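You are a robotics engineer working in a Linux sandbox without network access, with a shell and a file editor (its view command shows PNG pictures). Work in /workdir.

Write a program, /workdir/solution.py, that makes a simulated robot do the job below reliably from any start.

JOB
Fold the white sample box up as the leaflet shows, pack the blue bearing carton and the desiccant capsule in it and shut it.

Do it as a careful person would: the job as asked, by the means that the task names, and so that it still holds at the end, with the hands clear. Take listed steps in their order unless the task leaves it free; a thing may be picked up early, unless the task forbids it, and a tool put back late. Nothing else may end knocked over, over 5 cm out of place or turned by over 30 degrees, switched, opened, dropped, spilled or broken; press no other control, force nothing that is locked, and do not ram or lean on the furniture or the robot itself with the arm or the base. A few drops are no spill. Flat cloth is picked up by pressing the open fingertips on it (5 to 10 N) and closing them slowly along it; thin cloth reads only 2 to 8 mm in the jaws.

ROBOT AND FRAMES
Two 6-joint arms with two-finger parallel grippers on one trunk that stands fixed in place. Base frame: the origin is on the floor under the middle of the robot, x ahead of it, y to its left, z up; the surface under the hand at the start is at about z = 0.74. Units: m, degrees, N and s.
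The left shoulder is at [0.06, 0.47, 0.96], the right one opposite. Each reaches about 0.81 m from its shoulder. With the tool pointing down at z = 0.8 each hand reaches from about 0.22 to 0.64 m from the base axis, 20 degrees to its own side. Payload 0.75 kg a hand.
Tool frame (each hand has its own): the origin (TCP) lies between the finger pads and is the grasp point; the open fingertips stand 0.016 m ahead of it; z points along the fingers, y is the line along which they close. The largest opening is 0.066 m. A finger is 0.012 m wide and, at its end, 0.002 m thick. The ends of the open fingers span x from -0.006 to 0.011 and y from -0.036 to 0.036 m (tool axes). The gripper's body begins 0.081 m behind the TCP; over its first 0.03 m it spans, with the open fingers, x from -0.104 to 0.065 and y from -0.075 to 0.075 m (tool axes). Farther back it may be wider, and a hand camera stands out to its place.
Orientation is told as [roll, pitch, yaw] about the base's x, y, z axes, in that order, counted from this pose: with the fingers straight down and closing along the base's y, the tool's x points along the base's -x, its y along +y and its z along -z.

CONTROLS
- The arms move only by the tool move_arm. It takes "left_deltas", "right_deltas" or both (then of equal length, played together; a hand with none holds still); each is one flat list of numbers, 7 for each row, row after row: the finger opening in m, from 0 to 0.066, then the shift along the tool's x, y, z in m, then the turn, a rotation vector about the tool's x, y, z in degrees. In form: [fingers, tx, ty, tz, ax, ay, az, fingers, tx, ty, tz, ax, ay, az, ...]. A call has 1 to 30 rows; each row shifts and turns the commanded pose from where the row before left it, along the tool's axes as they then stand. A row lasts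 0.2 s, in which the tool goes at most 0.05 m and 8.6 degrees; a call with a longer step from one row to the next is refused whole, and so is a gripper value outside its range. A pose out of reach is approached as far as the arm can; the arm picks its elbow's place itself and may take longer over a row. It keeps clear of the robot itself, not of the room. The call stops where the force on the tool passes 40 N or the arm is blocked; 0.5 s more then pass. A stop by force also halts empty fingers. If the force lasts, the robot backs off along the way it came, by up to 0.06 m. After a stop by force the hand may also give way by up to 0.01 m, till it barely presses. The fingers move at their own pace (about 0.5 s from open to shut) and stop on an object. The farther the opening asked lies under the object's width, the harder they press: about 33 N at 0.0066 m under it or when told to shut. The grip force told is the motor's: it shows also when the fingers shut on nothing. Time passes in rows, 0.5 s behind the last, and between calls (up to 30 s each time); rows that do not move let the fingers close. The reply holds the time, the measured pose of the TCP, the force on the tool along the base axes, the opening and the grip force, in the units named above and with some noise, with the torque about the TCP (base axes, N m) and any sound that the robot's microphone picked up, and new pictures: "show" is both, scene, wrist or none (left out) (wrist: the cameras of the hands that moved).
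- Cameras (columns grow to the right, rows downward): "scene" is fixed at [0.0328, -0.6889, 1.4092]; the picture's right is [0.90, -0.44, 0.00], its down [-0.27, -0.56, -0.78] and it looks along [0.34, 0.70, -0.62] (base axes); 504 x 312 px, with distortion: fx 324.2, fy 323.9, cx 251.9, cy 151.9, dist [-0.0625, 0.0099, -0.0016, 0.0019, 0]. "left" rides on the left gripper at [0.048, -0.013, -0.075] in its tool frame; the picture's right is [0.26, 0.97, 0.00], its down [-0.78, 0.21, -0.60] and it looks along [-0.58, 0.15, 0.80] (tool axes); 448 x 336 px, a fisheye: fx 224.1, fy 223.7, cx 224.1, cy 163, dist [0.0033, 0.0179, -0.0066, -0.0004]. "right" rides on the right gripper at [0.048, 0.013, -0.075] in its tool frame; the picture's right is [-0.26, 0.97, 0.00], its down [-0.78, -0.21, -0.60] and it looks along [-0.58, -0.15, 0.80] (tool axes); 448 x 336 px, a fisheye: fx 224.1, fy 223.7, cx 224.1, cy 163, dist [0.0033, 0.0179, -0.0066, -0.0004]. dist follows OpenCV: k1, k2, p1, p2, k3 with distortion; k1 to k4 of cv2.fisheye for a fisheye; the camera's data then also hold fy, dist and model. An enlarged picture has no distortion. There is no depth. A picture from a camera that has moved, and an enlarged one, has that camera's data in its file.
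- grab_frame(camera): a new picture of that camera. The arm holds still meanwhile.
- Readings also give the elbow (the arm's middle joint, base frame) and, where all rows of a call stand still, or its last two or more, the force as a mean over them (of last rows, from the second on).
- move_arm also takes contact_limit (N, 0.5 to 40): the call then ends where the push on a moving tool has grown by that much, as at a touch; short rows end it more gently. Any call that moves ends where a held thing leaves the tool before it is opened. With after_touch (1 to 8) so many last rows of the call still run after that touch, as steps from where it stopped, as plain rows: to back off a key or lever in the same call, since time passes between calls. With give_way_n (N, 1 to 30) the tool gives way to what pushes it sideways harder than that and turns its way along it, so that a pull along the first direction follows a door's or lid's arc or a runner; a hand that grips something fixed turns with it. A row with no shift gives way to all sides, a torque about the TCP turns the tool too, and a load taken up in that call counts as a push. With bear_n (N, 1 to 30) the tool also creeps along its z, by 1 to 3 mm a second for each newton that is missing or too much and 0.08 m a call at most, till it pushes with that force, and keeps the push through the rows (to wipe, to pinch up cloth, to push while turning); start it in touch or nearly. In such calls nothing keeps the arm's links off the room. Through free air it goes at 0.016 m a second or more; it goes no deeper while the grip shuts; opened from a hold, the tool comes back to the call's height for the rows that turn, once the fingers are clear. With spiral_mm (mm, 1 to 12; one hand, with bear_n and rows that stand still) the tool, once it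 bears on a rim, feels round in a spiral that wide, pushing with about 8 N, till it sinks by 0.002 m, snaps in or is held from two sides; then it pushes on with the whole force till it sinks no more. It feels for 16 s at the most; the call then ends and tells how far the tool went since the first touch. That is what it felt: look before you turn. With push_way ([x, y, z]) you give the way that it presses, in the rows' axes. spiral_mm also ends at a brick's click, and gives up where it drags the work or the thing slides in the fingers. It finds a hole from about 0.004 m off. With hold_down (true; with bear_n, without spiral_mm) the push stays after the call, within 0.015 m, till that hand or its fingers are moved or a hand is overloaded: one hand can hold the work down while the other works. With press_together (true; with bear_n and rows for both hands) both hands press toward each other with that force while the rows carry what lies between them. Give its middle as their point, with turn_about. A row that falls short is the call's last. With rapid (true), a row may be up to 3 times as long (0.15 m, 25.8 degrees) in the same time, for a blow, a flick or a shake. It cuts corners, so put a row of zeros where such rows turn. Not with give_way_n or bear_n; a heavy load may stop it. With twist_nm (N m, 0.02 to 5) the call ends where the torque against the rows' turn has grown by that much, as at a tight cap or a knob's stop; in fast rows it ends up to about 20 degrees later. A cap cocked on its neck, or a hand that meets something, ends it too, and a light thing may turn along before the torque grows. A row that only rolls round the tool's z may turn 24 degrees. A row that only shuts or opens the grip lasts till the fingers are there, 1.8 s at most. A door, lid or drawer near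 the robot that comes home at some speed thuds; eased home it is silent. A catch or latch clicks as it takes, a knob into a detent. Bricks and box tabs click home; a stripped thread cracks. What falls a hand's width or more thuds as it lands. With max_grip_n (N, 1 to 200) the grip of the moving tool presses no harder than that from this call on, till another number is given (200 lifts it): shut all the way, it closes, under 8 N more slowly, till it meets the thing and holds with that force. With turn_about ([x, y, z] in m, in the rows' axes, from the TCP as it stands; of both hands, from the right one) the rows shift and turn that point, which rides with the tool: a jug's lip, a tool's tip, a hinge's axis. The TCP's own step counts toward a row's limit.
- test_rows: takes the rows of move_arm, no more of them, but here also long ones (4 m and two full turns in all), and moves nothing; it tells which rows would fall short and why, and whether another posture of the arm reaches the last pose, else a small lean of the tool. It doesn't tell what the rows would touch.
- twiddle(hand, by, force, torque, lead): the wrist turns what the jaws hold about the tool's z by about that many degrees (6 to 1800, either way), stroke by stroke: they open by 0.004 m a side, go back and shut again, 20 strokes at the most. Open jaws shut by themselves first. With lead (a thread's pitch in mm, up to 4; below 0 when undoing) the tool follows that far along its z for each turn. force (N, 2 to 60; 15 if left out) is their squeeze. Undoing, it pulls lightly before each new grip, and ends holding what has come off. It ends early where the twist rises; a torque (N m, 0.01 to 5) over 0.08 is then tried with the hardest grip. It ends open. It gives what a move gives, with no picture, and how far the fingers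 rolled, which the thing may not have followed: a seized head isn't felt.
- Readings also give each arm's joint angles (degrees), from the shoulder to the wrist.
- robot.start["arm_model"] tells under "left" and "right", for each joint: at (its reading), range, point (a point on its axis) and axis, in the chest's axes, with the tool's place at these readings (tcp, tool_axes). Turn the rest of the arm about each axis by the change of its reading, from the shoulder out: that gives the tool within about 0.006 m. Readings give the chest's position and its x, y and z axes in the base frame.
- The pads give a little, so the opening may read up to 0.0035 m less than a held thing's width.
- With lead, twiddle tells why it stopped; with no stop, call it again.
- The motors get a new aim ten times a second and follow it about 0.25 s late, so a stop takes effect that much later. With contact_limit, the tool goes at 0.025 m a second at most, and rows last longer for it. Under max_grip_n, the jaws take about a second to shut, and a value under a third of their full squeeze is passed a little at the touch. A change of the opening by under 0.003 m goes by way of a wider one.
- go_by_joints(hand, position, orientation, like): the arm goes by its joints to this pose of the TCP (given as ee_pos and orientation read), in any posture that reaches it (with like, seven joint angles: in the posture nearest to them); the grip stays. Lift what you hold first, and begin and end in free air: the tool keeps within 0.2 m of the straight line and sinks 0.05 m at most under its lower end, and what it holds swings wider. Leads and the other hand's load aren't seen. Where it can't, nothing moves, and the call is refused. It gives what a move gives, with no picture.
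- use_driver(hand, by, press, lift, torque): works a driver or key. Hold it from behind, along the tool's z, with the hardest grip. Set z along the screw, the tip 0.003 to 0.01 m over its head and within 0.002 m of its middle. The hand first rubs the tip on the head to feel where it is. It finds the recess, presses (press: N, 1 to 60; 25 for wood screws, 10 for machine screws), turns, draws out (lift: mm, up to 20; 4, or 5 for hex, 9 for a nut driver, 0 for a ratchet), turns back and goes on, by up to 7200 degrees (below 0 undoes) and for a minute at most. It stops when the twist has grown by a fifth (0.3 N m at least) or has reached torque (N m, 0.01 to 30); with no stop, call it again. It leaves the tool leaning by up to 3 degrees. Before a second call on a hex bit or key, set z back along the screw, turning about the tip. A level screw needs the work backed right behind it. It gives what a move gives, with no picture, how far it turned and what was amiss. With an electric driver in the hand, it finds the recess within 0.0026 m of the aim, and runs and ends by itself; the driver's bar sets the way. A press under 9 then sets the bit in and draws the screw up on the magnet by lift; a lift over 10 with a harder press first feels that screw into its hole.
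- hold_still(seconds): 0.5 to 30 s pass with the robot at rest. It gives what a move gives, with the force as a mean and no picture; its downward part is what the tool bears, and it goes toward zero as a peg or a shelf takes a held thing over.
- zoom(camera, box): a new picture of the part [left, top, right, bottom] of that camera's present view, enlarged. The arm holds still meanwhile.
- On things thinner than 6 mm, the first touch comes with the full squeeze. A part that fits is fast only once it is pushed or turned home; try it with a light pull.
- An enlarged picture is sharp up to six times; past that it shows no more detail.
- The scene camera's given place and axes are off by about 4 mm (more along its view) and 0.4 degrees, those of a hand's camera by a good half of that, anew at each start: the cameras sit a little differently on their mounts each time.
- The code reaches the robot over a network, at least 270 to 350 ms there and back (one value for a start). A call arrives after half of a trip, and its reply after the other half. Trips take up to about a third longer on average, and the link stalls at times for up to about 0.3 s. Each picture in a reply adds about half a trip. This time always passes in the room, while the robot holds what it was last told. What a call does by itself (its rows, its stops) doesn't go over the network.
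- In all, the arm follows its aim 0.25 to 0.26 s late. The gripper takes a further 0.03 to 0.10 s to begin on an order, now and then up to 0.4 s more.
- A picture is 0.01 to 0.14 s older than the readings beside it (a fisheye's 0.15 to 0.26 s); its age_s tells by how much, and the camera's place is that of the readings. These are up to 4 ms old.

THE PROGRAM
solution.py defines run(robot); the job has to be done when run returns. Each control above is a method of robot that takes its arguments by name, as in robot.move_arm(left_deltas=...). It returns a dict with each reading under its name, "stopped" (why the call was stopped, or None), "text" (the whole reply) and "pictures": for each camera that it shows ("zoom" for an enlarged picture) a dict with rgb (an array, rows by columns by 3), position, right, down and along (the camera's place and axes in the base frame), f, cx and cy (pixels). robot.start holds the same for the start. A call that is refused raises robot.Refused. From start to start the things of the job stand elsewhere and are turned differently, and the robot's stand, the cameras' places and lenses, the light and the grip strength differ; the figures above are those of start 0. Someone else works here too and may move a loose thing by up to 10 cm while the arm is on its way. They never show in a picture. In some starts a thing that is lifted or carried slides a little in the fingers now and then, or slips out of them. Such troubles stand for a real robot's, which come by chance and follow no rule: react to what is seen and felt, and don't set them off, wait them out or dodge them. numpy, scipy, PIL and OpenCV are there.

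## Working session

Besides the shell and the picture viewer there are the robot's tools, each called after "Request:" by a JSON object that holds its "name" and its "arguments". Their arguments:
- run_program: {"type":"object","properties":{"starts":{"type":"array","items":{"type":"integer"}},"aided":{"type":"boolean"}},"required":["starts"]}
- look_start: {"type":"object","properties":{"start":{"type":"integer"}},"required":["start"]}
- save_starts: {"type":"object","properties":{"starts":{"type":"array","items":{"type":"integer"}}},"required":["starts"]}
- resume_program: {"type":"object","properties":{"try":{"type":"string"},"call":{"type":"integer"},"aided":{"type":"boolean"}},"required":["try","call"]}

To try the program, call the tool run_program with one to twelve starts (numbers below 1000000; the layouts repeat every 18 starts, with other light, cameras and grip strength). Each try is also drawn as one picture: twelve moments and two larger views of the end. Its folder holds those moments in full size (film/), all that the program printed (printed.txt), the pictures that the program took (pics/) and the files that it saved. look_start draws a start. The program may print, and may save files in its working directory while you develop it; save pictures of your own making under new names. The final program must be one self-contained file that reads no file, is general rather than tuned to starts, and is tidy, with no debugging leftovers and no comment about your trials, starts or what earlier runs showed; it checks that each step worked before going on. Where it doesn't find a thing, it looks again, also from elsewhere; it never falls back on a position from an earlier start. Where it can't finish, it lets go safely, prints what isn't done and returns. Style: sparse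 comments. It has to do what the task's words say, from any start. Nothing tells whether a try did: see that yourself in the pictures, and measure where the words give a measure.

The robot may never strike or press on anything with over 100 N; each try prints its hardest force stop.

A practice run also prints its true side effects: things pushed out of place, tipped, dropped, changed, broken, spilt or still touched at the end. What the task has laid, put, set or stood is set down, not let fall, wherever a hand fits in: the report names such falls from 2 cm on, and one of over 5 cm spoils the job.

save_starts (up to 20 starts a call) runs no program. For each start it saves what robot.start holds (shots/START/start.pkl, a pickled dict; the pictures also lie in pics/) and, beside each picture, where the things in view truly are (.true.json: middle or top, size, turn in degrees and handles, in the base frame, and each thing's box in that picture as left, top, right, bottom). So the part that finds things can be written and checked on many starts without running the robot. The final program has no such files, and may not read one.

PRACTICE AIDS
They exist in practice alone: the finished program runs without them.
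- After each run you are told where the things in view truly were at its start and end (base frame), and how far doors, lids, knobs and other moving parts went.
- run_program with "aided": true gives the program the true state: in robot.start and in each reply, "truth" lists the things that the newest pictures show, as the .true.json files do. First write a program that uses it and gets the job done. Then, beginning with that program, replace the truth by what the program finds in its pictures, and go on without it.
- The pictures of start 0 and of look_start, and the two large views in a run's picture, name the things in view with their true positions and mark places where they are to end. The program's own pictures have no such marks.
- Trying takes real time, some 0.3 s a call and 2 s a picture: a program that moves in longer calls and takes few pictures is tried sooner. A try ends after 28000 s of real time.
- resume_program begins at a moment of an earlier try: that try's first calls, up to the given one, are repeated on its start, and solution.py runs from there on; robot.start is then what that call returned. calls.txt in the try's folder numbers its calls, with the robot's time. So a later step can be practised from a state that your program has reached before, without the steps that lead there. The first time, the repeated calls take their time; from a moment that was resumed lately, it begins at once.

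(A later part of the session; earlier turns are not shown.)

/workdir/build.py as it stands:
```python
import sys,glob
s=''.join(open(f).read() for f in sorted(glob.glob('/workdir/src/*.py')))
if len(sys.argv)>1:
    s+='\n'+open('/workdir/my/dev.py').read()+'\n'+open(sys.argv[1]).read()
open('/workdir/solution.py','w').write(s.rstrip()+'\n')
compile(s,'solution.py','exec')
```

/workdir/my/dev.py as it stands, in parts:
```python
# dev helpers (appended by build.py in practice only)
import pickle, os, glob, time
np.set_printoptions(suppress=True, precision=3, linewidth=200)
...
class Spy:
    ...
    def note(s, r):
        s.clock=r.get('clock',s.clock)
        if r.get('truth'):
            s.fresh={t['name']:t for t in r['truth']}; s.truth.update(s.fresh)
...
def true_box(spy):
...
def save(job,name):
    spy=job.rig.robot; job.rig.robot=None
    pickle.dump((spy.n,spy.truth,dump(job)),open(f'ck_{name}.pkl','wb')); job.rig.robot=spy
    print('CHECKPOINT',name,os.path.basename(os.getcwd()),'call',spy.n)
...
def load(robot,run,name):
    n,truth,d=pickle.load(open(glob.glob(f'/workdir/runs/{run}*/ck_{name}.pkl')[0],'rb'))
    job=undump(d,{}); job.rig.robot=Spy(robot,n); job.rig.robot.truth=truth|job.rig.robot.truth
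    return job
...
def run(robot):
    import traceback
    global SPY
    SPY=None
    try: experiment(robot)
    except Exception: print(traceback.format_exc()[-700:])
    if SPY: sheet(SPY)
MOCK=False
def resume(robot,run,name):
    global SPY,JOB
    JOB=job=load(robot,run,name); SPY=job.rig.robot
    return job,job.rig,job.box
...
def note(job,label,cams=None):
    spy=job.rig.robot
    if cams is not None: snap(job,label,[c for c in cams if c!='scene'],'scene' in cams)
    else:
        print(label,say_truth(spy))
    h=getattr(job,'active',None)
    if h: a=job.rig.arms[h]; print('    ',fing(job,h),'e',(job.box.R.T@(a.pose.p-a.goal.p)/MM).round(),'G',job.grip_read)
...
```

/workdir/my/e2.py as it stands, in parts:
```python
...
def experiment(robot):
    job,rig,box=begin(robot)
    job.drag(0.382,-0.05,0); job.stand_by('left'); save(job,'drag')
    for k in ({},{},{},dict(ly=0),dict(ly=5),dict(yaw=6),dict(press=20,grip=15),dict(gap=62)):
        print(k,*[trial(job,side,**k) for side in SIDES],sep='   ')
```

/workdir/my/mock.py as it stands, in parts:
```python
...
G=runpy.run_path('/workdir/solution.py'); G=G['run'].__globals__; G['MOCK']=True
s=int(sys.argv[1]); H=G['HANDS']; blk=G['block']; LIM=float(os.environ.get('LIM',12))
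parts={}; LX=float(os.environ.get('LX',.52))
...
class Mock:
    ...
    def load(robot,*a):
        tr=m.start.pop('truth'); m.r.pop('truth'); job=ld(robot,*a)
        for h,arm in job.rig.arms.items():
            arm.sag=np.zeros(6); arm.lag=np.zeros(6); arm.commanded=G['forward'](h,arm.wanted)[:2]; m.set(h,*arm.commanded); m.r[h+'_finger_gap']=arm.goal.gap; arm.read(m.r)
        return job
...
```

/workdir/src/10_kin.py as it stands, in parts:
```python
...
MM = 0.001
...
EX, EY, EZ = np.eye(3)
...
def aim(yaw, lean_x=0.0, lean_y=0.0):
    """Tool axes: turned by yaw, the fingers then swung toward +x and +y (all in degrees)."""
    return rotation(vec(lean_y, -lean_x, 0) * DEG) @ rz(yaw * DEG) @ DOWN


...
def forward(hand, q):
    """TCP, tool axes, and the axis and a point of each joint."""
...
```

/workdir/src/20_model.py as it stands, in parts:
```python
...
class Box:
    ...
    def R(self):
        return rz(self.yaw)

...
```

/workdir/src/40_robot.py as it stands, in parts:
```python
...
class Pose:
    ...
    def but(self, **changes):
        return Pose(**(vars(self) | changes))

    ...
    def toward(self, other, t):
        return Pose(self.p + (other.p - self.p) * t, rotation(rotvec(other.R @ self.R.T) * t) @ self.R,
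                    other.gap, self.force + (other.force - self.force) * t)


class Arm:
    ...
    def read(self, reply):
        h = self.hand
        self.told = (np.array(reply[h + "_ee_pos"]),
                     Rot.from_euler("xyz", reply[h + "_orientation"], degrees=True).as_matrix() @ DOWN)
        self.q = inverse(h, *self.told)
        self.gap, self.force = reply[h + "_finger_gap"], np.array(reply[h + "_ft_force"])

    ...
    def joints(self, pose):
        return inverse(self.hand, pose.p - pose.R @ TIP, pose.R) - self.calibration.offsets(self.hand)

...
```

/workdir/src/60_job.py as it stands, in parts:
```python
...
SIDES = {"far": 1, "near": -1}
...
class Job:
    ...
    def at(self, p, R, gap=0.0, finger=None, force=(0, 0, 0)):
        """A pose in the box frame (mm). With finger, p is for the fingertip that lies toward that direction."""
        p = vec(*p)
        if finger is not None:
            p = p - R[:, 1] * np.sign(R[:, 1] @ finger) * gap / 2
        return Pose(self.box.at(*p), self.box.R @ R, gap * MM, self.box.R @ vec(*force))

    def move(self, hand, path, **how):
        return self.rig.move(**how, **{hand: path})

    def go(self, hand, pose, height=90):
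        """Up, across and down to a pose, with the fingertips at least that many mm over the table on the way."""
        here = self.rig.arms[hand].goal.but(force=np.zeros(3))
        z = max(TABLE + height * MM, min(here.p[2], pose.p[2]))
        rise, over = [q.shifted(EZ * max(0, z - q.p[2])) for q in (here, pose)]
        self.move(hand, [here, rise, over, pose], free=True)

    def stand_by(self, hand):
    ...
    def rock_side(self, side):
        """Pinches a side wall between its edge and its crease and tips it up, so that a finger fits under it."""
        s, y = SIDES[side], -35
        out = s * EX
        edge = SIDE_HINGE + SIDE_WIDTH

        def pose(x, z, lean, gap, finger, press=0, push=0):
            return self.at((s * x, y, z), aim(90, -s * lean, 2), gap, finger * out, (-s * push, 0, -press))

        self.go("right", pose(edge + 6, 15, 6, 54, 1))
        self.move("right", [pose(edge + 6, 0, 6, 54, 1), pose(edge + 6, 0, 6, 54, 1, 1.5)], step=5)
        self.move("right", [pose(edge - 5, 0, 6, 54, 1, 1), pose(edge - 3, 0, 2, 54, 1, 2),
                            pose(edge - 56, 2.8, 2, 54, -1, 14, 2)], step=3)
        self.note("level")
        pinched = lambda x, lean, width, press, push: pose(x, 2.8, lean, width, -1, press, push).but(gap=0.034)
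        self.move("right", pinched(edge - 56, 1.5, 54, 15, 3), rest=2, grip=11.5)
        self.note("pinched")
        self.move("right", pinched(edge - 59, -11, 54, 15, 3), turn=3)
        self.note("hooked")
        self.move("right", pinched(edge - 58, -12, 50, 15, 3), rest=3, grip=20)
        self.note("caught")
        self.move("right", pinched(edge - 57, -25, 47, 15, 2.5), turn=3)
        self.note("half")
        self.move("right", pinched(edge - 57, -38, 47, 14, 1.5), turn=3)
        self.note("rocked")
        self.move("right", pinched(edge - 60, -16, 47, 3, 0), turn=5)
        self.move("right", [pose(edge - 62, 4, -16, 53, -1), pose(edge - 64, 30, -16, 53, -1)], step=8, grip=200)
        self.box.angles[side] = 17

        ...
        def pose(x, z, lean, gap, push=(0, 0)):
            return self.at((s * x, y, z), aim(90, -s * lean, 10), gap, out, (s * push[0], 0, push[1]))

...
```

Request:
{"name": "run_program", "arguments": {"starts": [3,17], "aided": true}}

```text
start 3: the program ran to its end; ended at 92 s after 42 calls; force stops 0; side effects: none; picture: runs/030_start3/film.png
truly, at the start (base frame, m): white sample box middle [0.365, -0.04, 0.741], turned -171.0 degrees; blue bearing carton middle [0.42, 0.308, 0.75], turned -102.0 degrees; white sample box inside top [0.365, -0.042, 0.743], turned -171.0 degrees; desiccant capsule middle [0.245, 0.352, 0.75], turned 86.0 degrees; white sample box right side middle [0.265, -0.056, 0.741], turned to -0.0 degrees (shut 90.0, open 0.0); white sample box front wall middle [0.347, 0.065, 0.741], turned to -0.0 degrees (shut 90.0, open 0.0); white sample box left side middle [0.464, -0.023, 0.741], turned to -0.0 degrees (shut 90.0, open 0.0); white sample box wall top middle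 [0.343, 0.092, 0.741], turned to -0.0 degrees (shut 90.0, open 0.0); white sample box back wall middle [0.382, -0.145, 0.741], turned to -0.0 degrees (shut 90.0, open 0.0); white sample box right front ear middle [0.247, 0.05, 0.741], turned to -0.0 degrees (shut 90.0, open 0.0); white sample box right back ear middle [0.282, -0.161, 0.741], turned to 0.0 degrees (shut 90.0, open 0.0); white sample box inner wall middle [0.338, 0.12, 0.741], turned to 0.0 degrees (shut 90.0, open 0.0); white sample box left front ear middle [0.447, 0.083, 0.741], turned to -0.0 degrees (shut 90.0, open 0.0); white sample box left back ear middle [0.482, -0.128, 0.741], turned to 0.0 degrees (shut 90.0, open 0.0); white sample box lid middle [0.399, -0.244, 0.741], turned to 0.0 degrees (shut 90.0, open 0.0); white sample box right lid wing middle [0.309, -0.262, 0.741], turned to 0.0 degrees (shut 90.0, open 0.0)
truly, at the end (base frame, m): white sample box middle [0.372, -0.053, 0.742], turned -177.0 degrees; blue bearing carton middle [0.42, 0.308, 0.75], turned -102.0 degrees; white sample box inside top [0.372, -0.055, 0.743], turned -177.0 degrees; desiccant capsule middle [0.245, 0.352, 0.75], turned 86.0 degrees; white sample box left side middle [0.473, -0.047, 0.742], turned to 0.2 degrees (shut 90.0, open 0.0); white sample box left back ear middle [0.479, -0.153, 0.742], turned to 0.8 degrees (shut 90.0, open 0.0); white sample box back wall middle [0.378, -0.159, 0.742], turned to -0.0 degrees (shut 90.0, open 0.0); white sample box left front ear middle [0.467, 0.06, 0.742], turned to 0.5 degrees (shut 90.0, open 0.0); white sample box front wall middle [0.366, 0.053, 0.742], turned to 0.1 degrees (shut 90.0, open 0.0); white sample box left lid wing middle [0.475, -0.258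, 0.742], turned to 0.2 degrees (shut 90.0, open 0.0); white sample box wall top middle [0.365, 0.081, 0.742], turned to 0.5 degrees (shut 90.0, open 0.0); white sample box lid middle [0.384, -0.26, 0.742], turned to 0.0 degrees (shut 90.0, open 0.0); white sample box right side middle [0.271, -0.059, 0.742], turned to -0.1 degrees (shut 90.0, open 0.0); white sample box right back ear middle [0.277, -0.164, 0.742], turned to 1.1 degrees (shut 90.0, open 0.0); white sample box inner wall middle [0.363, 0.108, 0.742], turned to -0.1 degrees (shut 90.0, open 0.0); leaflet middle [0.7, 0.029, 0.873], turned -80.0 degrees
truly, parts that move: white sample box right side turns from 90 (shut) to 0 (open) degrees: -0 at the start, -0.1 to 8.4 on the way, -0.1 at the end; white sample box front wall turns from 90 (shut) to 0 (open) degrees: -0 at the start, -0.1 to 0.3 on the way, 0.1 at the end; white sample box left side turns from 90 (shut) to 0 (open) degrees: -0 at the start, -0 to 8.4 on the way, 0.2 at the end; white sample box wall top turns from 90 (shut) to 0 (open) degrees: -0 at the start, -0 to 0.7 on the way, 0.5 at the end; white sample box back wall turns from 90 (shut) to 0 (open) degrees: -0 at the start, -0.1 to 0.2 on the way, -0 at the end; white sample box right front ear turns from 90 (shut) to 0 (open) degrees: -0 at the start, -0 to 0.1 on the way, 0.1 at the end; white sample box right back ear turns from 90 (shut) to 0 (open) degrees: 0 at the start, 0 to 1.1 on the way, 1.1 at the end; white sample box inner wall turns from 90 (shut) to 0 (open) degrees: 0 at the start, -0.1 to 0 on the way, -0.1 at the end
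0.2 0.1 0.5 0.8 1.4 1.8 0.0 0.8 1.3 0.9 1.5 
off 0.005949922114711681 0.0025211467796968506 0.8641818897186958 10
CHECKPOINT drag 030_start3 call 29
{}   0.1> 4.7 g53.6 G10 | 8.4 g53.1 G10   0.0> 4.5 g52.5 G10 | 8.4 g52.5 G9
^^^^^^^^^
  File "solution.py", line 847, in _mv
    job.active=hand; r=_move(job,hand,path,**how); job.grip_read=r.get(hand+'_gripper_force'); return r
                       ~~~~~^^^^^^^^^^^^^^^^^^^^^
  File "solution.py", line 625, in move
    return self.rig.move(**how, **{hand: path})
           ~~~~~~~~~~~~~^^^^^^^^^^^^^^^^^^^^^^^
  File "solution.py", line 570, in move
    rows[h] += [self.arms[h].row(a.toward(b, (i + 1) / n)) for i in range(n)]
                ~~~~~~~~~~~~~~~~^^^^^^^^^^^^^^^^^^^^^^^^^^
  File "solution.py", line 531, in row
    raise Trouble(f"the {self.hand} hand cannot reach {pose.p.round(3)}")
<run_path>.Trouble: the right hand cannot reach [ 0.485 -0.078  0.752]

start 17: the program ran to its end; ended at 62 s after 29 calls; force stops 0; side effects: none; picture: runs/030_start17/film.png
truly, at the start (base frame, m): white sample box middle [0.396, 0.01, 0.741], turned -165.0 degrees; blue bearing carton middle [0.44, 0.274, 0.75], turned 77.0 degrees; white sample box inside top [0.397, 0.008, 0.743], turned -165.0 degrees; desiccant capsule middle [0.388, 0.353, 0.75], turned 138.0 degrees; white sample box right side middle [0.299, -0.017, 0.741], turned to -0.0 degrees (shut 90.0, open 0.0); white sample box right back ear middle [0.327, -0.119, 0.741], turned to 0.0 degrees (shut 90.0, open 0.0); white sample box right front ear middle [0.27, 0.087, 0.741], turned to -0.0 degrees (shut 90.0, open 0.0); white sample box inner wall middle [0.354, 0.166, 0.741], turned to 0.0 degrees (shut 90.0, open 0.0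); white sample box back wall middle [0.424, -0.093, 0.741], turned to -0.0 degrees (shut 90.0, open 0.0); white sample box wall top middle [0.361, 0.139, 0.741], turned to -0.0 degrees (shut 90.0, open 0.0); white sample box front wall middle [0.368, 0.112, 0.741], turned to -0.0 degrees (shut 90.0, open 0.0); white sample box right lid wing middle [0.364, -0.217, 0.741], turned to 0.0 degrees (shut 90.0, open 0.0); white sample box left side middle [0.494, 0.036, 0.741], turned to -0.0 degrees (shut 90.0, open 0.0); white sample box left front ear middle [0.465, 0.14, 0.741], turned to -0.0 degrees (shut 90.0, open 0.0); white sample box lid middle [0.451, -0.19, 0.741], turned to 0.0 degrees (shut 90.0, open 0.0); white sample box left back ear middle [0.521, -0.066, 0.741], turned to 0.0 degrees (shut 90.0, open 0.0)
truly, at the end (base frame, m): white sample box middle [0.39, -0.038, 0.742], turned -178.0 degrees; blue bearing carton middle [0.44, 0.274, 0.75], turned 77.0 degrees; white sample box inside top [0.39, -0.04, 0.743], turned -178.0 degrees; desiccant capsule middle [0.388, 0.353, 0.75], turned 138.0 degrees; white sample box lid middle [0.396, -0.245, 0.741], turned to 0.0 degrees (shut 90.0, open 0.0); white sample box back wall middle [0.393, -0.144, 0.742], turned to -0.0 degrees (shut 90.0, open 0.0); white sample box right lid wing middle [0.305, -0.251, 0.742], turned to 0.2 degrees (shut 90.0, open 0.0); white sample box right back ear middle [0.292, -0.147, 0.742], turned to 0.0 degrees (shut 90.0, open 0.0); white sample box left lid wing middle [0.486, -0.246, 0.742], turned to 0.1 degrees (shut 90.0, open 0.0); white sample box left back ear middle [0.494, -0.141, 0.742], turned to 0.0 degrees (shut 90.0, open 0.0); white sample box lid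 flap middle [0.398, -0.342, 0.742], turned to 0.0 degrees (shut 90.0, open 0.0); white sample box right side middle [0.289, -0.041, 0.742], turned to 0.1 degrees (shut 90.0, open 0.0); white sample box left side middle [0.491, -0.035, 0.742], turned to 0.1 degrees (shut 90.0, open 0.0); white sample box front wall middle [0.387, 0.068, 0.742], turned to -0.0 degrees (shut 90.0, open 0.0); white sample box inner wall middle [0.386, 0.123, 0.742], turned to -0.0 degrees (shut 90.0, open 0.0); white sample box right front ear middle [0.286, 0.067, 0.742], turned to 0.1 degrees (shut 90.0, open 0.0)
truly, parts that move: white sample box right side turns from 90 (shut) to 0 (open) degrees: -0 at the start, -0 to 0.1 on the way, 0.1 at the end; white sample box right back ear turns from 90 (shut) to 0 (open) degrees: 0 at the start, 0 to 0 on the way, 0 at the end; white sample box right front ear turns from 90 (shut) to 0 (open) degrees: -0 at the start, -0 to 0.1 on the way, 0.1 at the end; white sample box inner wall turns from 90 (shut) to 0 (open) degrees: 0 at the start, 0 to 0 on the way, -0 at the end; white sample box back wall turns from 90 (shut) to 0 (open) degrees: -0 at the start, -0.1 to -0 on the way, -0 at the end; white sample box wall top turns from 90 (shut) to 0 (open) degrees: -0 at the start, -0 to 1 on the way, 1 at the end; white sample box front wall turns from 90 (shut) to 0 (open) degrees: -0 at the start, -0.1 to -0 on the way, -0 at the end; white sample box right lid wing turns from 90 (shut) to 0 (open) degrees: 0 at the start, 0 to 0.2 on the way, 0.2 at the end
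0.3 0.0 0.4 1.1 3.3 1.9 0.0 1.0 2.7 1.5 2.1 
off 0.001426273956717572 -0.00432764465062442 -0.12106103859939821 10
CHECKPOINT drag 030_start17 call 29
^^^^^^^^^
  File "solution.py", line 847, in _mv
    job.active=hand; r=_move(job,hand,path,**how); job.grip_read=r.get(hand+'_gripper_force'); return r
                       ~~~~~^^^^^^^^^^^^^^^^^^^^^
  File "solution.py", line 625, in move
    return self.rig.move(**how, **{hand: path})
           ~~~~~~~~~~~~~^^^^^^^^^^^^^^^^^^^^^^^
  File "solution.py", line 570, in move
    rows[h] += [self.arms[h].row(a.toward(b, (i + 1) / n)) for i in range(n)]
                ~~~~~~~~~~~~~~~~^^^^^^^^^^^^^^^^^^^^^^^^^^
  File "solution.py", line 531, in row
    raise Trouble(f"the {self.hand} hand cannot reach {pose.p.round(3)}")
<run_path>.Trouble: the right hand cannot reach [ 0.497 -0.074  0.76 ]
```

```bash
cd /workdir; sed -i 's/job.drag(0.382,-0.05,0)/job.drag(0.378,-0.115,0)/' my/e2.py; python3 build.py my/e2.py; LIM=3 LX=.58 python3 my/mock.py 3 | tail -8 | cut -c1-150
```

```text
{'ly': 5}   -0.0> -0.0 g34.0 G0 | -0.0 g34.0 G0   -0.0> -0.0 g34.0 G0 | -0.0 g34.0 G0
  ! _mv:847<trial:869 plate=0(r:rail w:plate)
{'yaw': 6}   -0.0> -0.0 g34.0 G0 | -0.0 g34.0 G0   -0.0> -0.0 g34.0 G0 | -0.0 g34.0 G0
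  ! _mv:847<trial:869 plate=0(r:rail w:plate)
{'press': 20, 'grip': 15}   -0.0> -0.0 g34.0 G0 | -0.0 g34.0 G0   -0.0> -0.0 g34.0 G0 | -0.0 g34.0 G0
  ! _mv:847<trial:869 plate=0(r:rail w:plate)
{'gap': 62}   -0.0> -0.0 g34.0 G0 | -0.0 g34.0 G0   -0.0> -0.0 g34.0 G0 | -0.0 g34.0 G0
clock 268
```

Request:
{"name": "run_program", "arguments": {"starts": [3,17], "aided": true}}

```text
start 3: the program ran to its end; ended at 145 s after 65 calls; force stops 0; side effects: none; picture: runs/031_start3/film.png
truly, at the start (base frame, m): white sample box middle [0.365, -0.04, 0.741], turned -171.0 degrees; blue bearing carton middle [0.42, 0.308, 0.75], turned -102.0 degrees; white sample box inside top [0.365, -0.042, 0.743], turned -171.0 degrees; desiccant capsule middle [0.245, 0.352, 0.75], turned 86.0 degrees; white sample box right side middle [0.265, -0.056, 0.741], turned to -0.0 degrees (shut 90.0, open 0.0); white sample box front wall middle [0.347, 0.065, 0.741], turned to -0.0 degrees (shut 90.0, open 0.0); white sample box left side middle [0.464, -0.023, 0.741], turned to -0.0 degrees (shut 90.0, open 0.0); white sample box wall top middle [0.343, 0.092, 0.741], turned to -0.0 degrees (shut 90.0, open 0.0); white sample box back wall middle [0.382, -0.145, 0.741], turned to -0.0 degrees (shut 90.0, open 0.0); white sample box right front ear middle [0.247, 0.05, 0.741], turned to -0.0 degrees (shut 90.0, open 0.0); white sample box right back ear middle [0.282, -0.161, 0.741], turned to 0.0 degrees (shut 90.0, open 0.0); white sample box inner wall middle [0.338, 0.12, 0.741], turned to 0.0 degrees (shut 90.0, open 0.0); white sample box left front ear middle [0.447, 0.083, 0.741], turned to -0.0 degrees (shut 90.0, open 0.0); white sample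 box left back ear middle [0.482, -0.128, 0.741], turned to 0.0 degrees (shut 90.0, open 0.0); white sample box lid middle [0.399, -0.244, 0.741], turned to 0.0 degrees (shut 90.0, open 0.0); white sample box right lid wing middle [0.309, -0.262, 0.741], turned to 0.0 degrees (shut 90.0, open 0.0)
truly, at the end (base frame, m): white sample box middle [0.417, -0.102, 0.741], turned -179.0 degrees; blue bearing carton middle [0.42, 0.308, 0.75], turned -102.0 degrees; white sample box inside top [0.417, -0.103, 0.743], turned -179.0 degrees; desiccant capsule middle [0.245, 0.352, 0.75], turned 86.0 degrees; white sample box right side middle [0.316, -0.104, 0.742], turned to 0.1 degrees (shut 90.0, open 0.0); white sample box right back ear middle [0.318, -0.209, 0.742], turned to 0.2 degrees (shut 90.0, open 0.0); white sample box back wall middle [0.419, -0.208, 0.742], turned to 0.0 degrees (shut 90.0, open 0.0); white sample box right front ear middle [0.314, 0.004, 0.742], turned to 0.2 degrees (shut 90.0, open 0.0); white sample box front wall middle [0.415, 0.005, 0.742], turned to 0.2 degrees (shut 90.0, open 0.0); white sample box right lid wing middle [0.33, -0.314, 0.742], turned to 0.3 degrees (shut 90.0, open 0.0); white sample box wall top middle [0.414, 0.032, 0.742], turned to 0.1 degrees (shut 90.0, open 0.0); white sample box lid middle [0.421, -0.309, 0.742], turned to -0.0 degrees (shut 90.0, open 0.0); white sample box left side middle [0.518, -0.1, 0.742], turned to 0.1 degrees (shut 90.0, open 0.0); white sample box left back ear middle [0.52, -0.206, 0.742], turned to 1.1 degrees (shut 90.0, open 0.0); white sample box inner wall middle [0.414, 0.06, 0.742], turned to -0.2 degrees (shut 90.0, open 0.0); white sample box left front ear middle [0.516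, 0.008, 0.742], turned to 0.6 degrees (shut 90.0, open 0.0)
truly, parts that move: white sample box right side turns from 90 (shut) to 0 (open) degrees: -0 at the start, -0.1 to 8.9 on the way, 0.1 at the end; white sample box front wall turns from 90 (shut) to 0 (open) degrees: -0 at the start, -0.1 to 0.6 on the way, 0.2 at the end; white sample box left side turns from 90 (shut) to 0 (open) degrees: -0 at the start, -0.1 to 8.7 on the way, 0.1 at the end; white sample box wall top turns from 90 (shut) to 0 (open) degrees: -0 at the start, -0 to 1.3 on the way, 0.1 at the end; white sample box back wall turns from 90 (shut) to 0 (open) degrees: -0 at the start, -0.1 to 0.2 on the way, 0 at the end; white sample box right front ear turns from 90 (shut) to 0 (open) degrees: -0 at the start, -0 to 0.3 on the way, 0.2 at the end; white sample box right back ear turns from 90 (shut) to 0 (open) degrees: 0 at the start, 0 to 0.2 on the way, 0.2 at the end; white sample box inner wall turns from 90 (shut) to 0 (open) degrees: 0 at the start, -0.2 to 0 on the way, -0.2 at the end
0.2 0.1 0.6 0.7 1.2 1.5 0.0 0.6 1.7 1.0 1.5 
off 0.0061616717757276285 0.002712225487974125 0.9023989315887967 10
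CHECKPOINT drag 031_start3 call 29
{}   0.1> 4.7 g53.3 G10 | 8.5 g53.1 G9   0.1> 4.5 g52.7 G10 | 8.9 g52.7 G10
{}   0.1> 4.8 g53.2 G10 | 8.7 g52.8 G10   0.1> 4.7 g52.5 G10 | 8.7 g52.4 G10
{}   0.0> 4.4 g53.2 G10 | 8.1 g53.1 G9   0.1> 4.6 g51.8 G10 | 8.1 g51.6 G11
^^^^^^^^^^^^
  File "solution.py", line 847, in _mv
    job.active=hand; r=_move(job,hand,path,**how); job.grip_read=r.get(hand+'_gripper_force'); return r
                       ~~~~~^^^^^^^^^^^^^^^^^^^^^
  File "solution.py", line 625, in move
    return self.rig.move(**how, **{hand: path})
           ~~~~~~~~~~~~~^^^^^^^^^^^^^^^^^^^^^^^
  File "solution.py", line 570, in move
    rows[h] += [self.arms[h].row(a.toward(b, (i + 1) / n)) for i in range(n)]
                ~~~~~~~~~~~~~~~~^^^^^^^^^^^^^^^^^^^^^^^^^^
  File "solution.py", line 531, in row
    raise Trouble(f"the {self.hand} hand cannot reach {pose.p.round(3)}")
<run_path>.Trouble: the right hand cannot reach [ 0.53 -0.13  0.76]

start 17: the program ran to its end; ended at 117 s after 53 calls; force stops 0; side effects: none; picture: runs/031_start17/film.png
truly, at the start (base frame, m): white sample box middle [0.396, 0.01, 0.741], turned -165.0 degrees; blue bearing carton middle [0.44, 0.274, 0.75], turned 77.0 degrees; white sample box inside top [0.397, 0.008, 0.743], turned -165.0 degrees; desiccant capsule middle [0.388, 0.353, 0.75], turned 138.0 degrees; white sample box right side middle [0.299, -0.017, 0.741], turned to -0.0 degrees (shut 90.0, open 0.0); white sample box right back ear middle [0.327, -0.119, 0.741], turned to 0.0 degrees (shut 90.0, open 0.0); white sample box right front ear middle [0.27, 0.087, 0.741], turned to -0.0 degrees (shut 90.0, open 0.0); white sample box inner wall middle [0.354, 0.166, 0.741],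 turned to 0.0 degrees (shut 90.0, open 0.0); white sample box back wall middle [0.424, -0.093, 0.741], turned to -0.0 degrees (shut 90.0, open 0.0); white sample box wall top middle [0.361, 0.139, 0.741], turned to -0.0 degrees (shut 90.0, open 0.0); white sample box front wall middle [0.368, 0.112, 0.741], turned to -0.0 degrees (shut 90.0, open 0.0); white sample box right lid wing middle [0.364, -0.217, 0.741], turned to 0.0 degrees (shut 90.0, open 0.0); white sample box left side middle [0.494, 0.036, 0.741], turned to -0.0 degrees (shut 90.0, open 0.0); white sample box left front ear middle [0.465, 0.14, 0.741], turned to -0.0 degrees (shut 90.0, open 0.0); white sample box lid middle [0.451, -0.19, 0.741], turned to 0.0 degrees (shut 90.0, open 0.0); white sample box left back ear middle [0.521, -0.066, 0.741], turned to 0.0 degrees (shut 90.0, open 0.0)
truly, at the end (base frame, m): white sample box middle [0.418, -0.087, 0.742], turned -177.0 degrees; blue bearing carton middle [0.44, 0.274, 0.75], turned 77.0 degrees; white sample box inside top [0.418, -0.089, 0.743], turned -177.0 degrees; desiccant capsule middle [0.388, 0.353, 0.75], turned 138.0 degrees; white sample box right side middle [0.317, -0.093, 0.742], turned to -0.2 degrees (shut 90.0, open 0.0); white sample box right back ear middle [0.323, -0.198, 0.742], turned to 0.2 degrees (shut 90.0, open 0.0); white sample box back wall middle [0.423, -0.194, 0.742], turned to -0.0 degrees (shut 90.0, open 0.0); white sample box right front ear middle [0.312, 0.015, 0.742], turned to 0.3 degrees (shut 90.0, open 0.0); white sample box front wall middle [0.413, 0.019, 0.742], turned to 0.1 degrees (shut 90.0, open 0.0); white sample box right lid wing middle [0.338, -0.302, 0.742], turned to 0.4 degrees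 (shut 90.0, open 0.0); white sample box wall top middle [0.411, 0.046, 0.742], turned to 0.4 degrees (shut 90.0, open 0.0); white sample box lid middle [0.429, -0.294, 0.742], turned to 0.0 degrees (shut 90.0, open 0.0); white sample box left side middle [0.519, -0.082, 0.742], turned to 0.1 degrees (shut 90.0, open 0.0); white sample box left back ear middle [0.524, -0.188, 0.742], turned to 0.5 degrees (shut 90.0, open 0.0); white sample box inner wall middle [0.41, 0.074, 0.742], turned to -0.1 degrees (shut 90.0, open 0.0); white sample box left front ear middle [0.513, 0.025, 0.742], turned to 0.7 degrees (shut 90.0, open 0.0)
truly, parts that move: white sample box right side turns from 90 (shut) to 0 (open) degrees: -0 at the start, -0.2 to 8.7 on the way, -0.2 at the end; white sample box right back ear turns from 90 (shut) to 0 (open) degrees: 0 at the start, 0 to 0.2 on the way, 0.2 at the end; white sample box right front ear turns from 90 (shut) to 0 (open) degrees: -0 at the start, -0 to 0.3 on the way, 0.3 at the end; white sample box inner wall turns from 90 (shut) to 0 (open) degrees: 0 at the start, -0.1 to 0 on the way, -0.1 at the end; white sample box back wall turns from 90 (shut) to 0 (open) degrees: -0 at the start, -0.1 to 0.3 on the way, -0 at the end; white sample box wall top turns from 90 (shut) to 0 (open) degrees: -0 at the start, -0 to 1.4 on the way, 0.4 at the end; white sample box front wall turns from 90 (shut) to 0 (open) degrees: -0 at the start, -0.1 to 0.4 on the way, 0.1 at the end; white sample box right lid wing turns from 90 (shut) to 0 (open) degrees: 0 at the start, 0 to 0.4 on the way, 0.4 at the end
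0.3 0.0 0.2 1.1 3.1 1.7 0.0 0.8 2.8 1.5 2.3 
off 0.0013048939987906905 -0.003969556514698434 -0.14864830450239402 10
CHECKPOINT drag 031_start17 call 29
{}   0.1> 4.4 g53.1 G10 | 8.6 g52.8 G12   0.2> 4.9 g53.2 G10 | 8.7 g53.0 G10
{}   0.1> 4.1 g53.3 G9 | 8.4 g52.6 G12   0.1> 4.7 g52.6 G10 | 8.5 g52.6 G10
^^^^^^^^^
  File "solution.py", line 847, in _mv
    job.active=hand; r=_move(job,hand,path,**how); job.grip_read=r.get(hand+'_gripper_force'); return r
                       ~~~~~^^^^^^^^^^^^^^^^^^^^^
  File "solution.py", line 625, in move
    return self.rig.move(**how, **{hand: path})
           ~~~~~~~~~~~~~^^^^^^^^^^^^^^^^^^^^^^^
  File "solution.py", line 570, in move
    rows[h] += [self.arms[h].row(a.toward(b, (i + 1) / n)) for i in range(n)]
                ~~~~~~~~~~~~~~~~^^^^^^^^^^^^^^^^^^^^^^^^^^
  File "solution.py", line 531, in row
    raise Trouble(f"the {self.hand} hand cannot reach {pose.p.round(3)}")
<run_path>.Trouble: the right hand cannot reach [ 0.525 -0.121  0.76 ]
```

```bash
cd /workdir; python3 - <<'E'
s=open('src/60_job.py').read()
a=s.index('        self.go("right", pose(edge + 6, 15, 6, 54, 1))'); b=s.index('        self.box.angles[side] = 17')
s=s[:a]+'''        self.go("right", pose(edge + 6, 15, 6, 54, 1), height=50)
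        self.move("right", [pose(edge + 6, 0, 6, 54, 1), pose(edge + 6, 0, 6, 54, 1, 1.5), pose(edge - 5, 0, 6, 54, 1, 1),
                            pose(edge - 3, 0, 2, 54, 1, 2), pose(edge - 56, 2.8, 2, 54, -1, 14, 2)], step=3)
        pinched = lambda x, lean, width, press, push: pose(x, 2.8, lean, width, -1, press, push).but(gap=0.034)
        self.move("right", pinched(edge - 56, 1.5, 54, 16, 3), rest=2, grip=11.5)
        self.move("right", pinched(edge - 58, -7, 54, 16, 3), turn=3)
        self.note("hooked")
        self.move("right", pinched(edge - 57, -8, 50, 16, 3), rest=3, grip=21)
        self.note("caught")
        self.move("right", pinched(edge - 56, -22, 47, 16, 2.5), turn=3)
        self.note("half")
        self.move("right", pinched(edge - 56, -38, 47, 14, 1.5), turn=3)
        self.note("rocked")
        self.move("right", pinched(edge - 59, -16, 47, 3, 0), turn=5)
        self.move("right", [pose(edge - 61, 4, -16, 53, -1), pose(edge - 63, 30, -16, 53, -1)], step=8, grip=200)
'''+s[b:]
open('src/60_job.py','w').write(s)
d=open('my/dev.py').read()
d=d.replace("def resume(robot,run,name):\n    global SPY,JOB\n","def resume(robot,run,name):\n    global SPY,JOB\n")
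d=d.replace("    n,truth,d=pickle.load(open(glob.glob(f'/workdir/runs/{run}*/ck_{name}.pkl')[0],'rb'))","    here=os.getcwd().split('_')[-1] if 'start' in os.getcwd() else 'start'+os.environ.get('START','*')\n    n,truth,d=pickle.load(open(glob.glob(f'/workdir/runs/{run}_{here}/ck_{name}.pkl')[0],'rb'))")
d=d.replace("print(traceback.format_exc()[-700:])","print(' < '.join(f'{f.name}:{f.lineno}' for f in traceback.extract_tb(sys.exc_info()[2])[::-1]),repr(sys.exc_info()[1])[:400])").replace("import pickle, os, glob, time","import pickle, os, glob, time, sys")
open('my/dev.py','w').write(d)
m=open('my/mock.py').read()
m=m.replace("s=int(sys.argv[1]);","s=int(sys.argv[1]); os.environ['START']=str(s);")
open('my/mock.py','w').write(m)
E
cat > my/e2.py <<'E'
def experiment(robot):
    job,rig,box=resume(robot,'031','drag'); job.look()
    job.rock_side('near'); job.note('free'); job.look()
    job.rock_side('far'); job.note('free'); job.look()
    save(job,'rock')
E
python3 build.py my/e2.py; LIM=3 LX=.58 python3 my/mock.py 3 | tail -8 | cut -c1-150
```

```text
  ! _mv:845<rock_side:668 plate=0(r:rail w:plate)
CHECKPOINT rock mock call 47
clock 40
```

Request:
{"name": "resume_program", "arguments": {"try": "031_start3", "call": 29, "aided": true}}

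```text
start 3: the program ran to its end; ended at 82 s after 8 calls; force stops 0; side effects: none; picture: runs/032_start3/film.png
truly, at the start (base frame, m): white sample box middle [0.365, -0.04, 0.741], turned -171.0 degrees; blue bearing carton middle [0.42, 0.308, 0.75], turned -102.0 degrees; white sample box inside top [0.365, -0.042, 0.743], turned -171.0 degrees; desiccant capsule middle [0.245, 0.352, 0.75], turned 86.0 degrees; white sample box right side middle [0.265, -0.056, 0.741], turned to -0.0 degrees (shut 90.0, open 0.0); white sample box front wall middle [0.347, 0.065, 0.741], turned to -0.0 degrees (shut 90.0, open 0.0); white sample box left side middle [0.464, -0.023, 0.741], turned to -0.0 degrees (shut 90.0, open 0.0); white sample box wall top middle [0.343, 0.092, 0.741], turned to -0.0 degrees (shut 90.0, open 0.0); white sample box back wall middle [0.382, -0.145, 0.741], turned to -0.0 degrees (shut 90.0, open 0.0); white sample box right front ear middle [0.247, 0.05, 0.741], turned to -0.0 degrees (shut 90.0, open 0.0); white sample box right back ear middle [0.282, -0.161, 0.741], turned to 0.0 degrees (shut 90.0, open 0.0); white sample box inner wall middle [0.338, 0.12, 0.741], turned to 0.0 degrees (shut 90.0, open 0.0); white sample box left front ear middle [0.447, 0.083, 0.741], turned to -0.0 degrees (shut 90.0, open 0.0); white sample box left back ear middle [0.482, -0.128, 0.741], turned to 0.0 degrees (shut 90.0, open 0.0); white sample box lid middle [0.399, -0.244, 0.741], turned to 0.0 degrees (shut 90.0, open 0.0); white sample box right lid wing middle [0.309, -0.262, 0.741], turned to 0.0 degrees (shut 90.0, open 0.0)
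truly, at the end (base frame, m): white sample box middle [0.39, -0.115, 0.741], turned 179.0 degrees; blue bearing carton middle [0.42, 0.308, 0.75], turned -102.0 degrees; white sample box inside top [0.389, -0.117, 0.743], turned 179.0 degrees; desiccant capsule middle [0.245, 0.352, 0.75], turned 86.0 degrees; white sample box right side middle [0.289, -0.112, 0.746], turned to 10.6 degrees (shut 90.0, open 0.0); white sample box right back ear middle [0.286, -0.218, 0.746], turned to 0.1 degrees (shut 90.0, open 0.0); white sample box back wall middle [0.387, -0.221, 0.742], turned to 0.1 degrees (shut 90.0, open 0.0); white sample box right front ear middle [0.292, -0.005, 0.746], turned to 0.0 degrees (shut 90.0, open 0.0); white sample box front wall middle [0.392, -0.009, 0.742], turned to 0.4 degrees (shut 90.0, open 0.0); white sample box right lid wing middle [0.293, -0.323, 0.742], turned to 0.3 degrees (shut 90.0, open 0.0); white sample box wall top middle [0.393, 0.019, 0.742], turned to 1.0 degrees (shut 90.0, open 0.0); white sample box lid middle [0.384, -0.322, 0.742], turned to -0.1 degrees (shut 90.0, open 0.0); white sample box left side middle [0.491, -0.117, 0.742], turned to 0.2 degrees (shut 90.0, open 0.0); white sample box left back ear middle [0.488, -0.223, 0.742], turned to 0.1 degrees (shut 90.0, open 0.0); white sample box inner wall middle [0.394, 0.047, 0.743], turned to -0.0 degrees (shut 90.0, open 0.0); white sample box left front ear middle [0.493, -0.01, 0.742], turned to 0.2 degrees (shut 90.0, open 0.0)
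truly, parts that move: white sample box right side turns from 90 (shut) to 0 (open) degrees: -0 at the start, -0 to 36.7 on the way, 10.6 at the end; white sample box front wall turns from 90 (shut) to 0 (open) degrees: -0 at the start, -0.1 to 0.4 on the way, 0.4 at the end; white sample box left side turns from 90 (shut) to 0 (open) degrees: -0 at the start, -0 to 0.2 on the way, 0.2 at the end; white sample box wall top turns from 90 (shut) to 0 (open) degrees: -0 at the start, -0 to 1.3 on the way, 1 at the end; white sample box back wall turns from 90 (shut) to 0 (open) degrees: -0 at the start, -0.1 to 0.3 on the way, 0.1 at the end; white sample box right front ear turns from 90 (shut) to 0 (open) degrees: -0 at the start, -0 to 0.1 on the way, 0 at the end; white sample box right back ear turns from 90 (shut) to 0 (open) degrees: 0 at the start, 0 to 0.1 on the way, 0.1 at the end; white sample box inner wall turns from 90 (shut) to 0 (open) degrees: 0 at the start, 0 to 0 on the way, -0 at the end
hooked [33|75s] box 0.381 -0.114 z0.741 -1.5 tilt0 T=1 near=8
     r+[-117.8  -34.2    7. ] -[-71.  -32.9   2.4] lean[-5.6  1.2] g47.0 F[-11.  -5.  22.] e [-0.  2. -1.] G 10.4
caught [34|76s] box 0.381 -0.114 z0.741 -1.1 tilt0 T=1 near=8
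     r+[-117.   -34.3    7.7] -[-70.5 -32.9   2.5] lean[-6.3  0.9] g46.8 F[-13.  -5.  24.] e [-1.  1. -1.] G 21.4
half [35|78s] box 0.383 -0.112 z0.741 -0.5 tilt0 T=1 near=21
     r+[-112.1  -34.9   17.9] -[-68.3 -32.7   3. ] lean[-18.8  -0.2] g46.3 F[-15.  -6.  26.] e [ 1.  1. -1.] G 20.4
rocked [36|80s] box 0.384 -0.112 z0.741 0.0 tilt0 T=1 near=37
     r+[-105.2  -35.2   29.5] -[-67.3 -33.    3.6] lean[-34.3  -1.2] g45.9 F[-15.  -7.  32.] e [ 1.  1. -1.] G 19.0
move:579 < move:625 < _mv:845 < rock_side:680 < experiment:865 < run:809 Trouble('stopped in row 5 (right hand): the held thing left the tool; the commanded pose is now the measured one')
```

Request:
{"name": "resume_program", "arguments": {"try": "031_start17", "call": 29, "aided": true}}

```text
start 17: the program ran to its end; ended at 102 s after 18 calls; force stops 0; side effects: none; picture: runs/033_start17/film.png
truly, at the start (base frame, m): white sample box middle [0.396, 0.01, 0.741], turned -165.0 degrees; blue bearing carton middle [0.44, 0.274, 0.75], turned 77.0 degrees; white sample box inside top [0.397, 0.008, 0.743], turned -165.0 degrees; desiccant capsule middle [0.388, 0.353, 0.75], turned 138.0 degrees; white sample box right side middle [0.299, -0.017, 0.741], turned to -0.0 degrees (shut 90.0, open 0.0); white sample box right back ear middle [0.327, -0.119, 0.741], turned to 0.0 degrees (shut 90.0, open 0.0); white sample box right front ear middle [0.27, 0.087, 0.741], turned to -0.0 degrees (shut 90.0, open 0.0); white sample box inner wall middle [0.354, 0.166, 0.741], turned to 0.0 degrees (shut 90.0, open 0.0); white sample box back wall middle [0.424, -0.093, 0.741], turned to -0.0 degrees (shut 90.0, open 0.0); white sample box wall top middle [0.361, 0.139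, 0.741], turned to -0.0 degrees (shut 90.0, open 0.0); white sample box front wall middle [0.368, 0.112, 0.741], turned to -0.0 degrees (shut 90.0, open 0.0); white sample box right lid wing middle [0.364, -0.217, 0.741], turned to 0.0 degrees (shut 90.0, open 0.0); white sample box left side middle [0.494, 0.036, 0.741], turned to -0.0 degrees (shut 90.0, open 0.0); white sample box left front ear middle [0.465, 0.14, 0.741], turned to -0.0 degrees (shut 90.0, open 0.0); white sample box lid middle [0.451, -0.19, 0.741], turned to 0.0 degrees (shut 90.0, open 0.0); white sample box left back ear middle [0.521, -0.066, 0.741], turned to 0.0 degrees (shut 90.0, open 0.0)
truly, at the end (base frame, m): white sample box middle [0.394, -0.096, 0.741], turned -178.0 degrees; blue bearing carton middle [0.44, 0.274, 0.75], turned 77.0 degrees; white sample box inside top [0.394, -0.098, 0.743], turned -178.0 degrees; desiccant capsule middle [0.388, 0.353, 0.75], turned 138.0 degrees; white sample box left side middle [0.495, -0.093, 0.742], turned to 0.8 degrees (shut 90.0, open 0.0); white sample box left back ear middle [0.498, -0.198, 0.742], turned to 0.1 degrees (shut 90.0, open 0.0); white sample box back wall middle [0.397, -0.202, 0.742], turned to 0.0 degrees (shut 90.0, open 0.0); white sample box left front ear middle [0.491, 0.015, 0.742], turned to 0.4 degrees (shut 90.0, open 0.0); white sample box front wall middle [0.39, 0.01, 0.742], turned to 0.4 degrees (shut 90.0, open 0.0); white sample box left lid wing middle [0.491, -0.303, 0.742], turned to 0.2 degrees (shut 90.0, open 0.0); white sample box wall top middle [0.389, 0.038, 0.742], turned to 0.7 degrees (shut 90.0, open 0.0); white sample box lid middle [0.4, -0.303, 0.742], turned to -0.0 degrees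 (shut 90.0, open 0.0); white sample box right side middle [0.293, -0.099, 0.747], turned to 13.0 degrees (shut 90.0, open 0.0); white sample box right back ear middle [0.297, -0.205, 0.747], turned to 0.1 degrees (shut 90.0, open 0.0); white sample box inner wall middle [0.388, 0.066, 0.742], turned to -0.0 degrees (shut 90.0, open 0.0); leaflet middle [0.719, -0.071, 0.873], turned -100.0 degrees
truly, parts that move: white sample box right side turns from 90 (shut) to 0 (open) degrees: -0 at the start, -0 to 36.5 on the way, 13 at the end; white sample box right back ear turns from 90 (shut) to 0 (open) degrees: 0 at the start, 0 to 0.1 on the way, 0.1 at the end; white sample box right front ear turns from 90 (shut) to 0 (open) degrees: -0 at the start, -0 to 0.1 on the way, -0 at the end; white sample box inner wall turns from 90 (shut) to 0 (open) degrees: 0 at the start, 0 to 0 on the way, -0 at the end; white sample box back wall turns from 90 (shut) to 0 (open) degrees: -0 at the start, -0.1 to 0.3 on the way, 0 at the end; white sample box wall top turns from 90 (shut) to 0 (open) degrees: -0 at the start, -0 to 1.4 on the way, 0.7 at the end; white sample box front wall turns from 90 (shut) to 0 (open) degrees: -0 at the start, -0.1 to 0.6 on the way, 0.4 at the end; white sample box right lid wing turns from 90 (shut) to 0 (open) degrees: 0 at the start, 0 to 0.4 on the way, 0.4 at the end
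hooked [33|74s] box 0.397 -0.096 z0.741 1.1 tilt0 T=1 near=8
     r+[-118.6  -34.2    6.8] -[-68.2 -31.9   2.3] lean[-5.1  1.2] g50.7 F[-14.  -7.  22.] e [ 1.  2. -2.] G 10.1
caught [34|76s] box 0.397 -0.096 z0.741 1.1 tilt0 T=1 near=9
     r+[-117.9  -34.2    7.5] -[-67.6 -31.8   2.1] lean[-6.1  1.1] g50.6 F[-13.  -6.  24.] e [ 0.  2. -2.] G 18.0
half [35|78s] box 0.399 -0.095 z0.741 1.7 tilt0 T=1 near=22
     r+[-113.3  -34.3   18.4] -[-65.7 -31.4   2.5] lean[-18.6  -0.3] g50.3 F[-17.  -7.  28.] e [ 1.  2. -1.] G 15.3
rocked [36|80s] box 0.400 -0.095 z0.741 2.3 tilt0 T=1 near=36
     r+[-106.2  -34.4   29. ] -[-68.1 -31.5   3.4] lean[-33.8  -1.5] g46.0 F[-18.  -9.  32.] e [ 1.  2. -1.] G 17.7
free [38|83s] box 0.407 -0.097 z0.741 1.7 tilt0 near=13
     r+[-113.1  -34.7   43.5] -[-62.6 -34.5  29. ] lean[-16.    1.9] g52.5 F[-1. -1. -8.] e [-0.  1. -1.] G 0.0
hooked [42|93s] box 0.398 -0.097 z0.741 1.1 tilt0 far=9 near=13
     r+[ 63.2 -38.    2.3] -[116.1 -39.    7. ] lean[5.1 2.3] g53.1 F[16.  6. 15.] e [-4. -3. -1.] G 10.0
caught [43|94s] box 0.395 -0.097 z0.741 1.1 tilt0 near=13
     r+[ 65.9 -37.5   2.1] -[ 99.4 -38.    5.4] lean[5.5 1.6] g33.7 F[ 8.  2. 19.] e [-10.  -3.  -3.] G 0.1
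half [44|96s] box 0.395 -0.097 z0.741 1.1 tilt0 near=13
     r+[ 66.  -37.8   2.5] -[ 96.8 -39.2  13.1] lean[19.1  1.7] g32.6 F[11.  4. 16.] e [-10.  -3.  -4.] G 0.1
rocked [45|98s] box 0.395 -0.097 z0.741 1.1 tilt0 near=13
     r+[ 66.6 -38.1   3.2] -[ 93.1 -39.8  22.4] lean[36.   1.1] g32.7 F[ 1.  1. 15.] e [-8. -4. -4.] G 0.0
free [47|102s] box 0.394 -0.096 z0.741 1.7 tilt0 near=13
     r+[ 60.6 -34.5  26.8] -[111.8 -34.8  41.2] lean[15.8  1.7] g53.2 F[13.  9. -7.] e [-1.  0. -3.] G 0.1
CHECKPOINT rock 033_start17 call 47
```

```bash
cd /workdir; cat > my/e2.py <<'E'
def trial(job,side,grip=11.5,grip2=21,press=16,push=3,ly=2,yaw=0,gap=54,y=-35):
    s=SIDES[side]; out=s*EX; edge=125.2; spy=job.rig.robot; job.look(); a0=job.box.angles[side]; x0=job.box.x
    def pose(x, z, lean, gap, finger, press=0, push=0): return job.at((s * x, y, z), aim(90+yaw, -s * lean, ly), gap, finger * out, (-s * push, 0, -press))
    job.go("right", pose(edge + 6, 15, 6, gap, 1),height=20)
    job.move("right", [pose(edge + 6, 0, 6, gap, 1), pose(edge + 6, 0, 6, gap, 1, 1.5),pose(edge - 5, 0, 6, gap, 1, 1), pose(edge - 3, 0, 2, gap, 1, 2), pose(edge - gap-2, 2.8, 2, gap, -1, press-2, 2)], step=3,grip=200)
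    pinched = lambda x, lean,w=gap: pose(x, 2.8, lean, w, -1, press, push).but(gap=0.034); r=[]
    def log(): r.append(f"{true_box(spy).angles[side]:.1f} g{job.rig.right.gap/MM:.1f} G{job.grip_read:.0f}")
    job.move("right", pinched(edge - gap-2, 1.5), rest=2, grip=grip)
    job.move("right", pinched(edge - gap-4, -7), turn=3); log()
    try:
        job.move("right", pinched(edge - gap-3, -7.5,gap-4), grip=grip2); log()
        for k in range(2): job.move("right", job.rig.right.goal); log()
    except Trouble as e: r.append(str(e)[:60])
    d=(job.box.R.T@(job.rig.right.pose.p-job.rig.right.goal.p))[0]/MM*s; x=edge-gap-5
    job.move("right", [pose(x,2.8,1,gap+6,-1,6),pose(x+8,2.8,-2,gap+6,-1,6,-2),pose(x+8,2.8,-2,gap+6,-1,0),pose(x+8,20,1,gap+6,-1,0)], turn=4,step=6,grip=200)
    return f"{x0:.3f} {a0:.1f}> "+' | '.join(r)
def experiment(robot):
    job,rig,box=resume(robot,'031','drag')
    for k in ({},{},dict(grip=15,grip2=15),dict(grip2=16),dict(ly=-2),dict(ly=0,yaw=5),dict(press=22),dict(yaw=-180,ly=-2),dict(yaw=-180,ly=-2),dict(yaw=-180,ly=2)):
        print(k,trial(job,'far',**k))
E
python3 build.py my/e2.py; LIM=3 LX=.6 python3 my/mock.py 17 | tail -8 | cut -c1-150
```

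```text
{} 0.378 -0.0> 0.1 g34.0 G0 | 0.1 g34.0 G0 | 0.1 g34.0 G0 | 0.1 g34.0 G0
{'grip': 15, 'grip2': 15} 0.378 -0.0> 0.1 g34.0 G0 | 0.1 g34.0 G0 | 0.1 g34.0 G0 | 0.1 g34.0 G0
{'grip2': 16} 0.378 -0.0> 0.1 g34.0 G0 | 0.1 g34.0 G0 | 0.1 g34.0 G0 | 0.1 g34.0 G0
{'ly': -2} 0.378 -0.0> 0.1 g34.0 G0 | 0.1 g34.0 G0 | 0.1 g34.0 G0 | 0.1 g34.0 G0
{'ly': 0, 'yaw': 5} 0.378 -0.0> 0.1 g34.0 G0 | 0.1 g34.0 G0 | 0.1 g34.0 G0 | 0.1 g34.0 G0
{'press': 22} 0.378 -0.0> 0.1 g34.0 G0 | 0.1 g34.0 G0 | 0.1 g34.0 G0 | 0.1 g34.0 G0
row:531 < move:570 < move:625 < _mv:845 < go:632 < trial:866 < experiment:882 < run:809 Trouble('the right hand cannot reach [ 0.482 -0.15   0.76 ]')
clock 104
```

```bash
cd /workdir; python3 - <<'E'
s=open('src/60_job.py').read()
s=s.replace('''        self.move(hand, [here, rise, over, pose], free=True)
''','''        arm = self.rig.arms[hand]
        midway = rise.toward(over, 0.5).but(R=forward(hand, (arm.joints(rise) + arm.joints(over)) / 2)[1])
        self.move(hand, [here, rise, midway, over, pose], free=True)
''')
open('src/60_job.py','w').write(s)
E
python3 build.py my/e2.py; LIM=3 LX=.6 python3 my/mock.py 17 | tail -5 | cut -c1-150
```

```text
{'press': 22} 0.378 -0.0> 0.1 g34.0 G0 | 0.1 g34.0 G0 | 0.1 g34.0 G0 | 0.1 g34.0 G0
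{'yaw': -180, 'ly': -2} 0.378 -0.0> 0.1 g34.0 G0 | 0.1 g34.0 G0 | 0.1 g34.0 G0 | 0.1 g34.0 G0
{'yaw': -180, 'ly': -2} 0.378 -0.0> 0.1 g34.0 G0 | 0.1 g34.0 G0 | 0.1 g34.0 G0 | 0.1 g34.0 G0
{'yaw': -180, 'ly': 2} 0.378 -0.0> 0.1 g34.0 G0 | 0.1 g34.0 G0 | 0.1 g34.0 G0 | 0.1 g34.0 G0
clock 154
```

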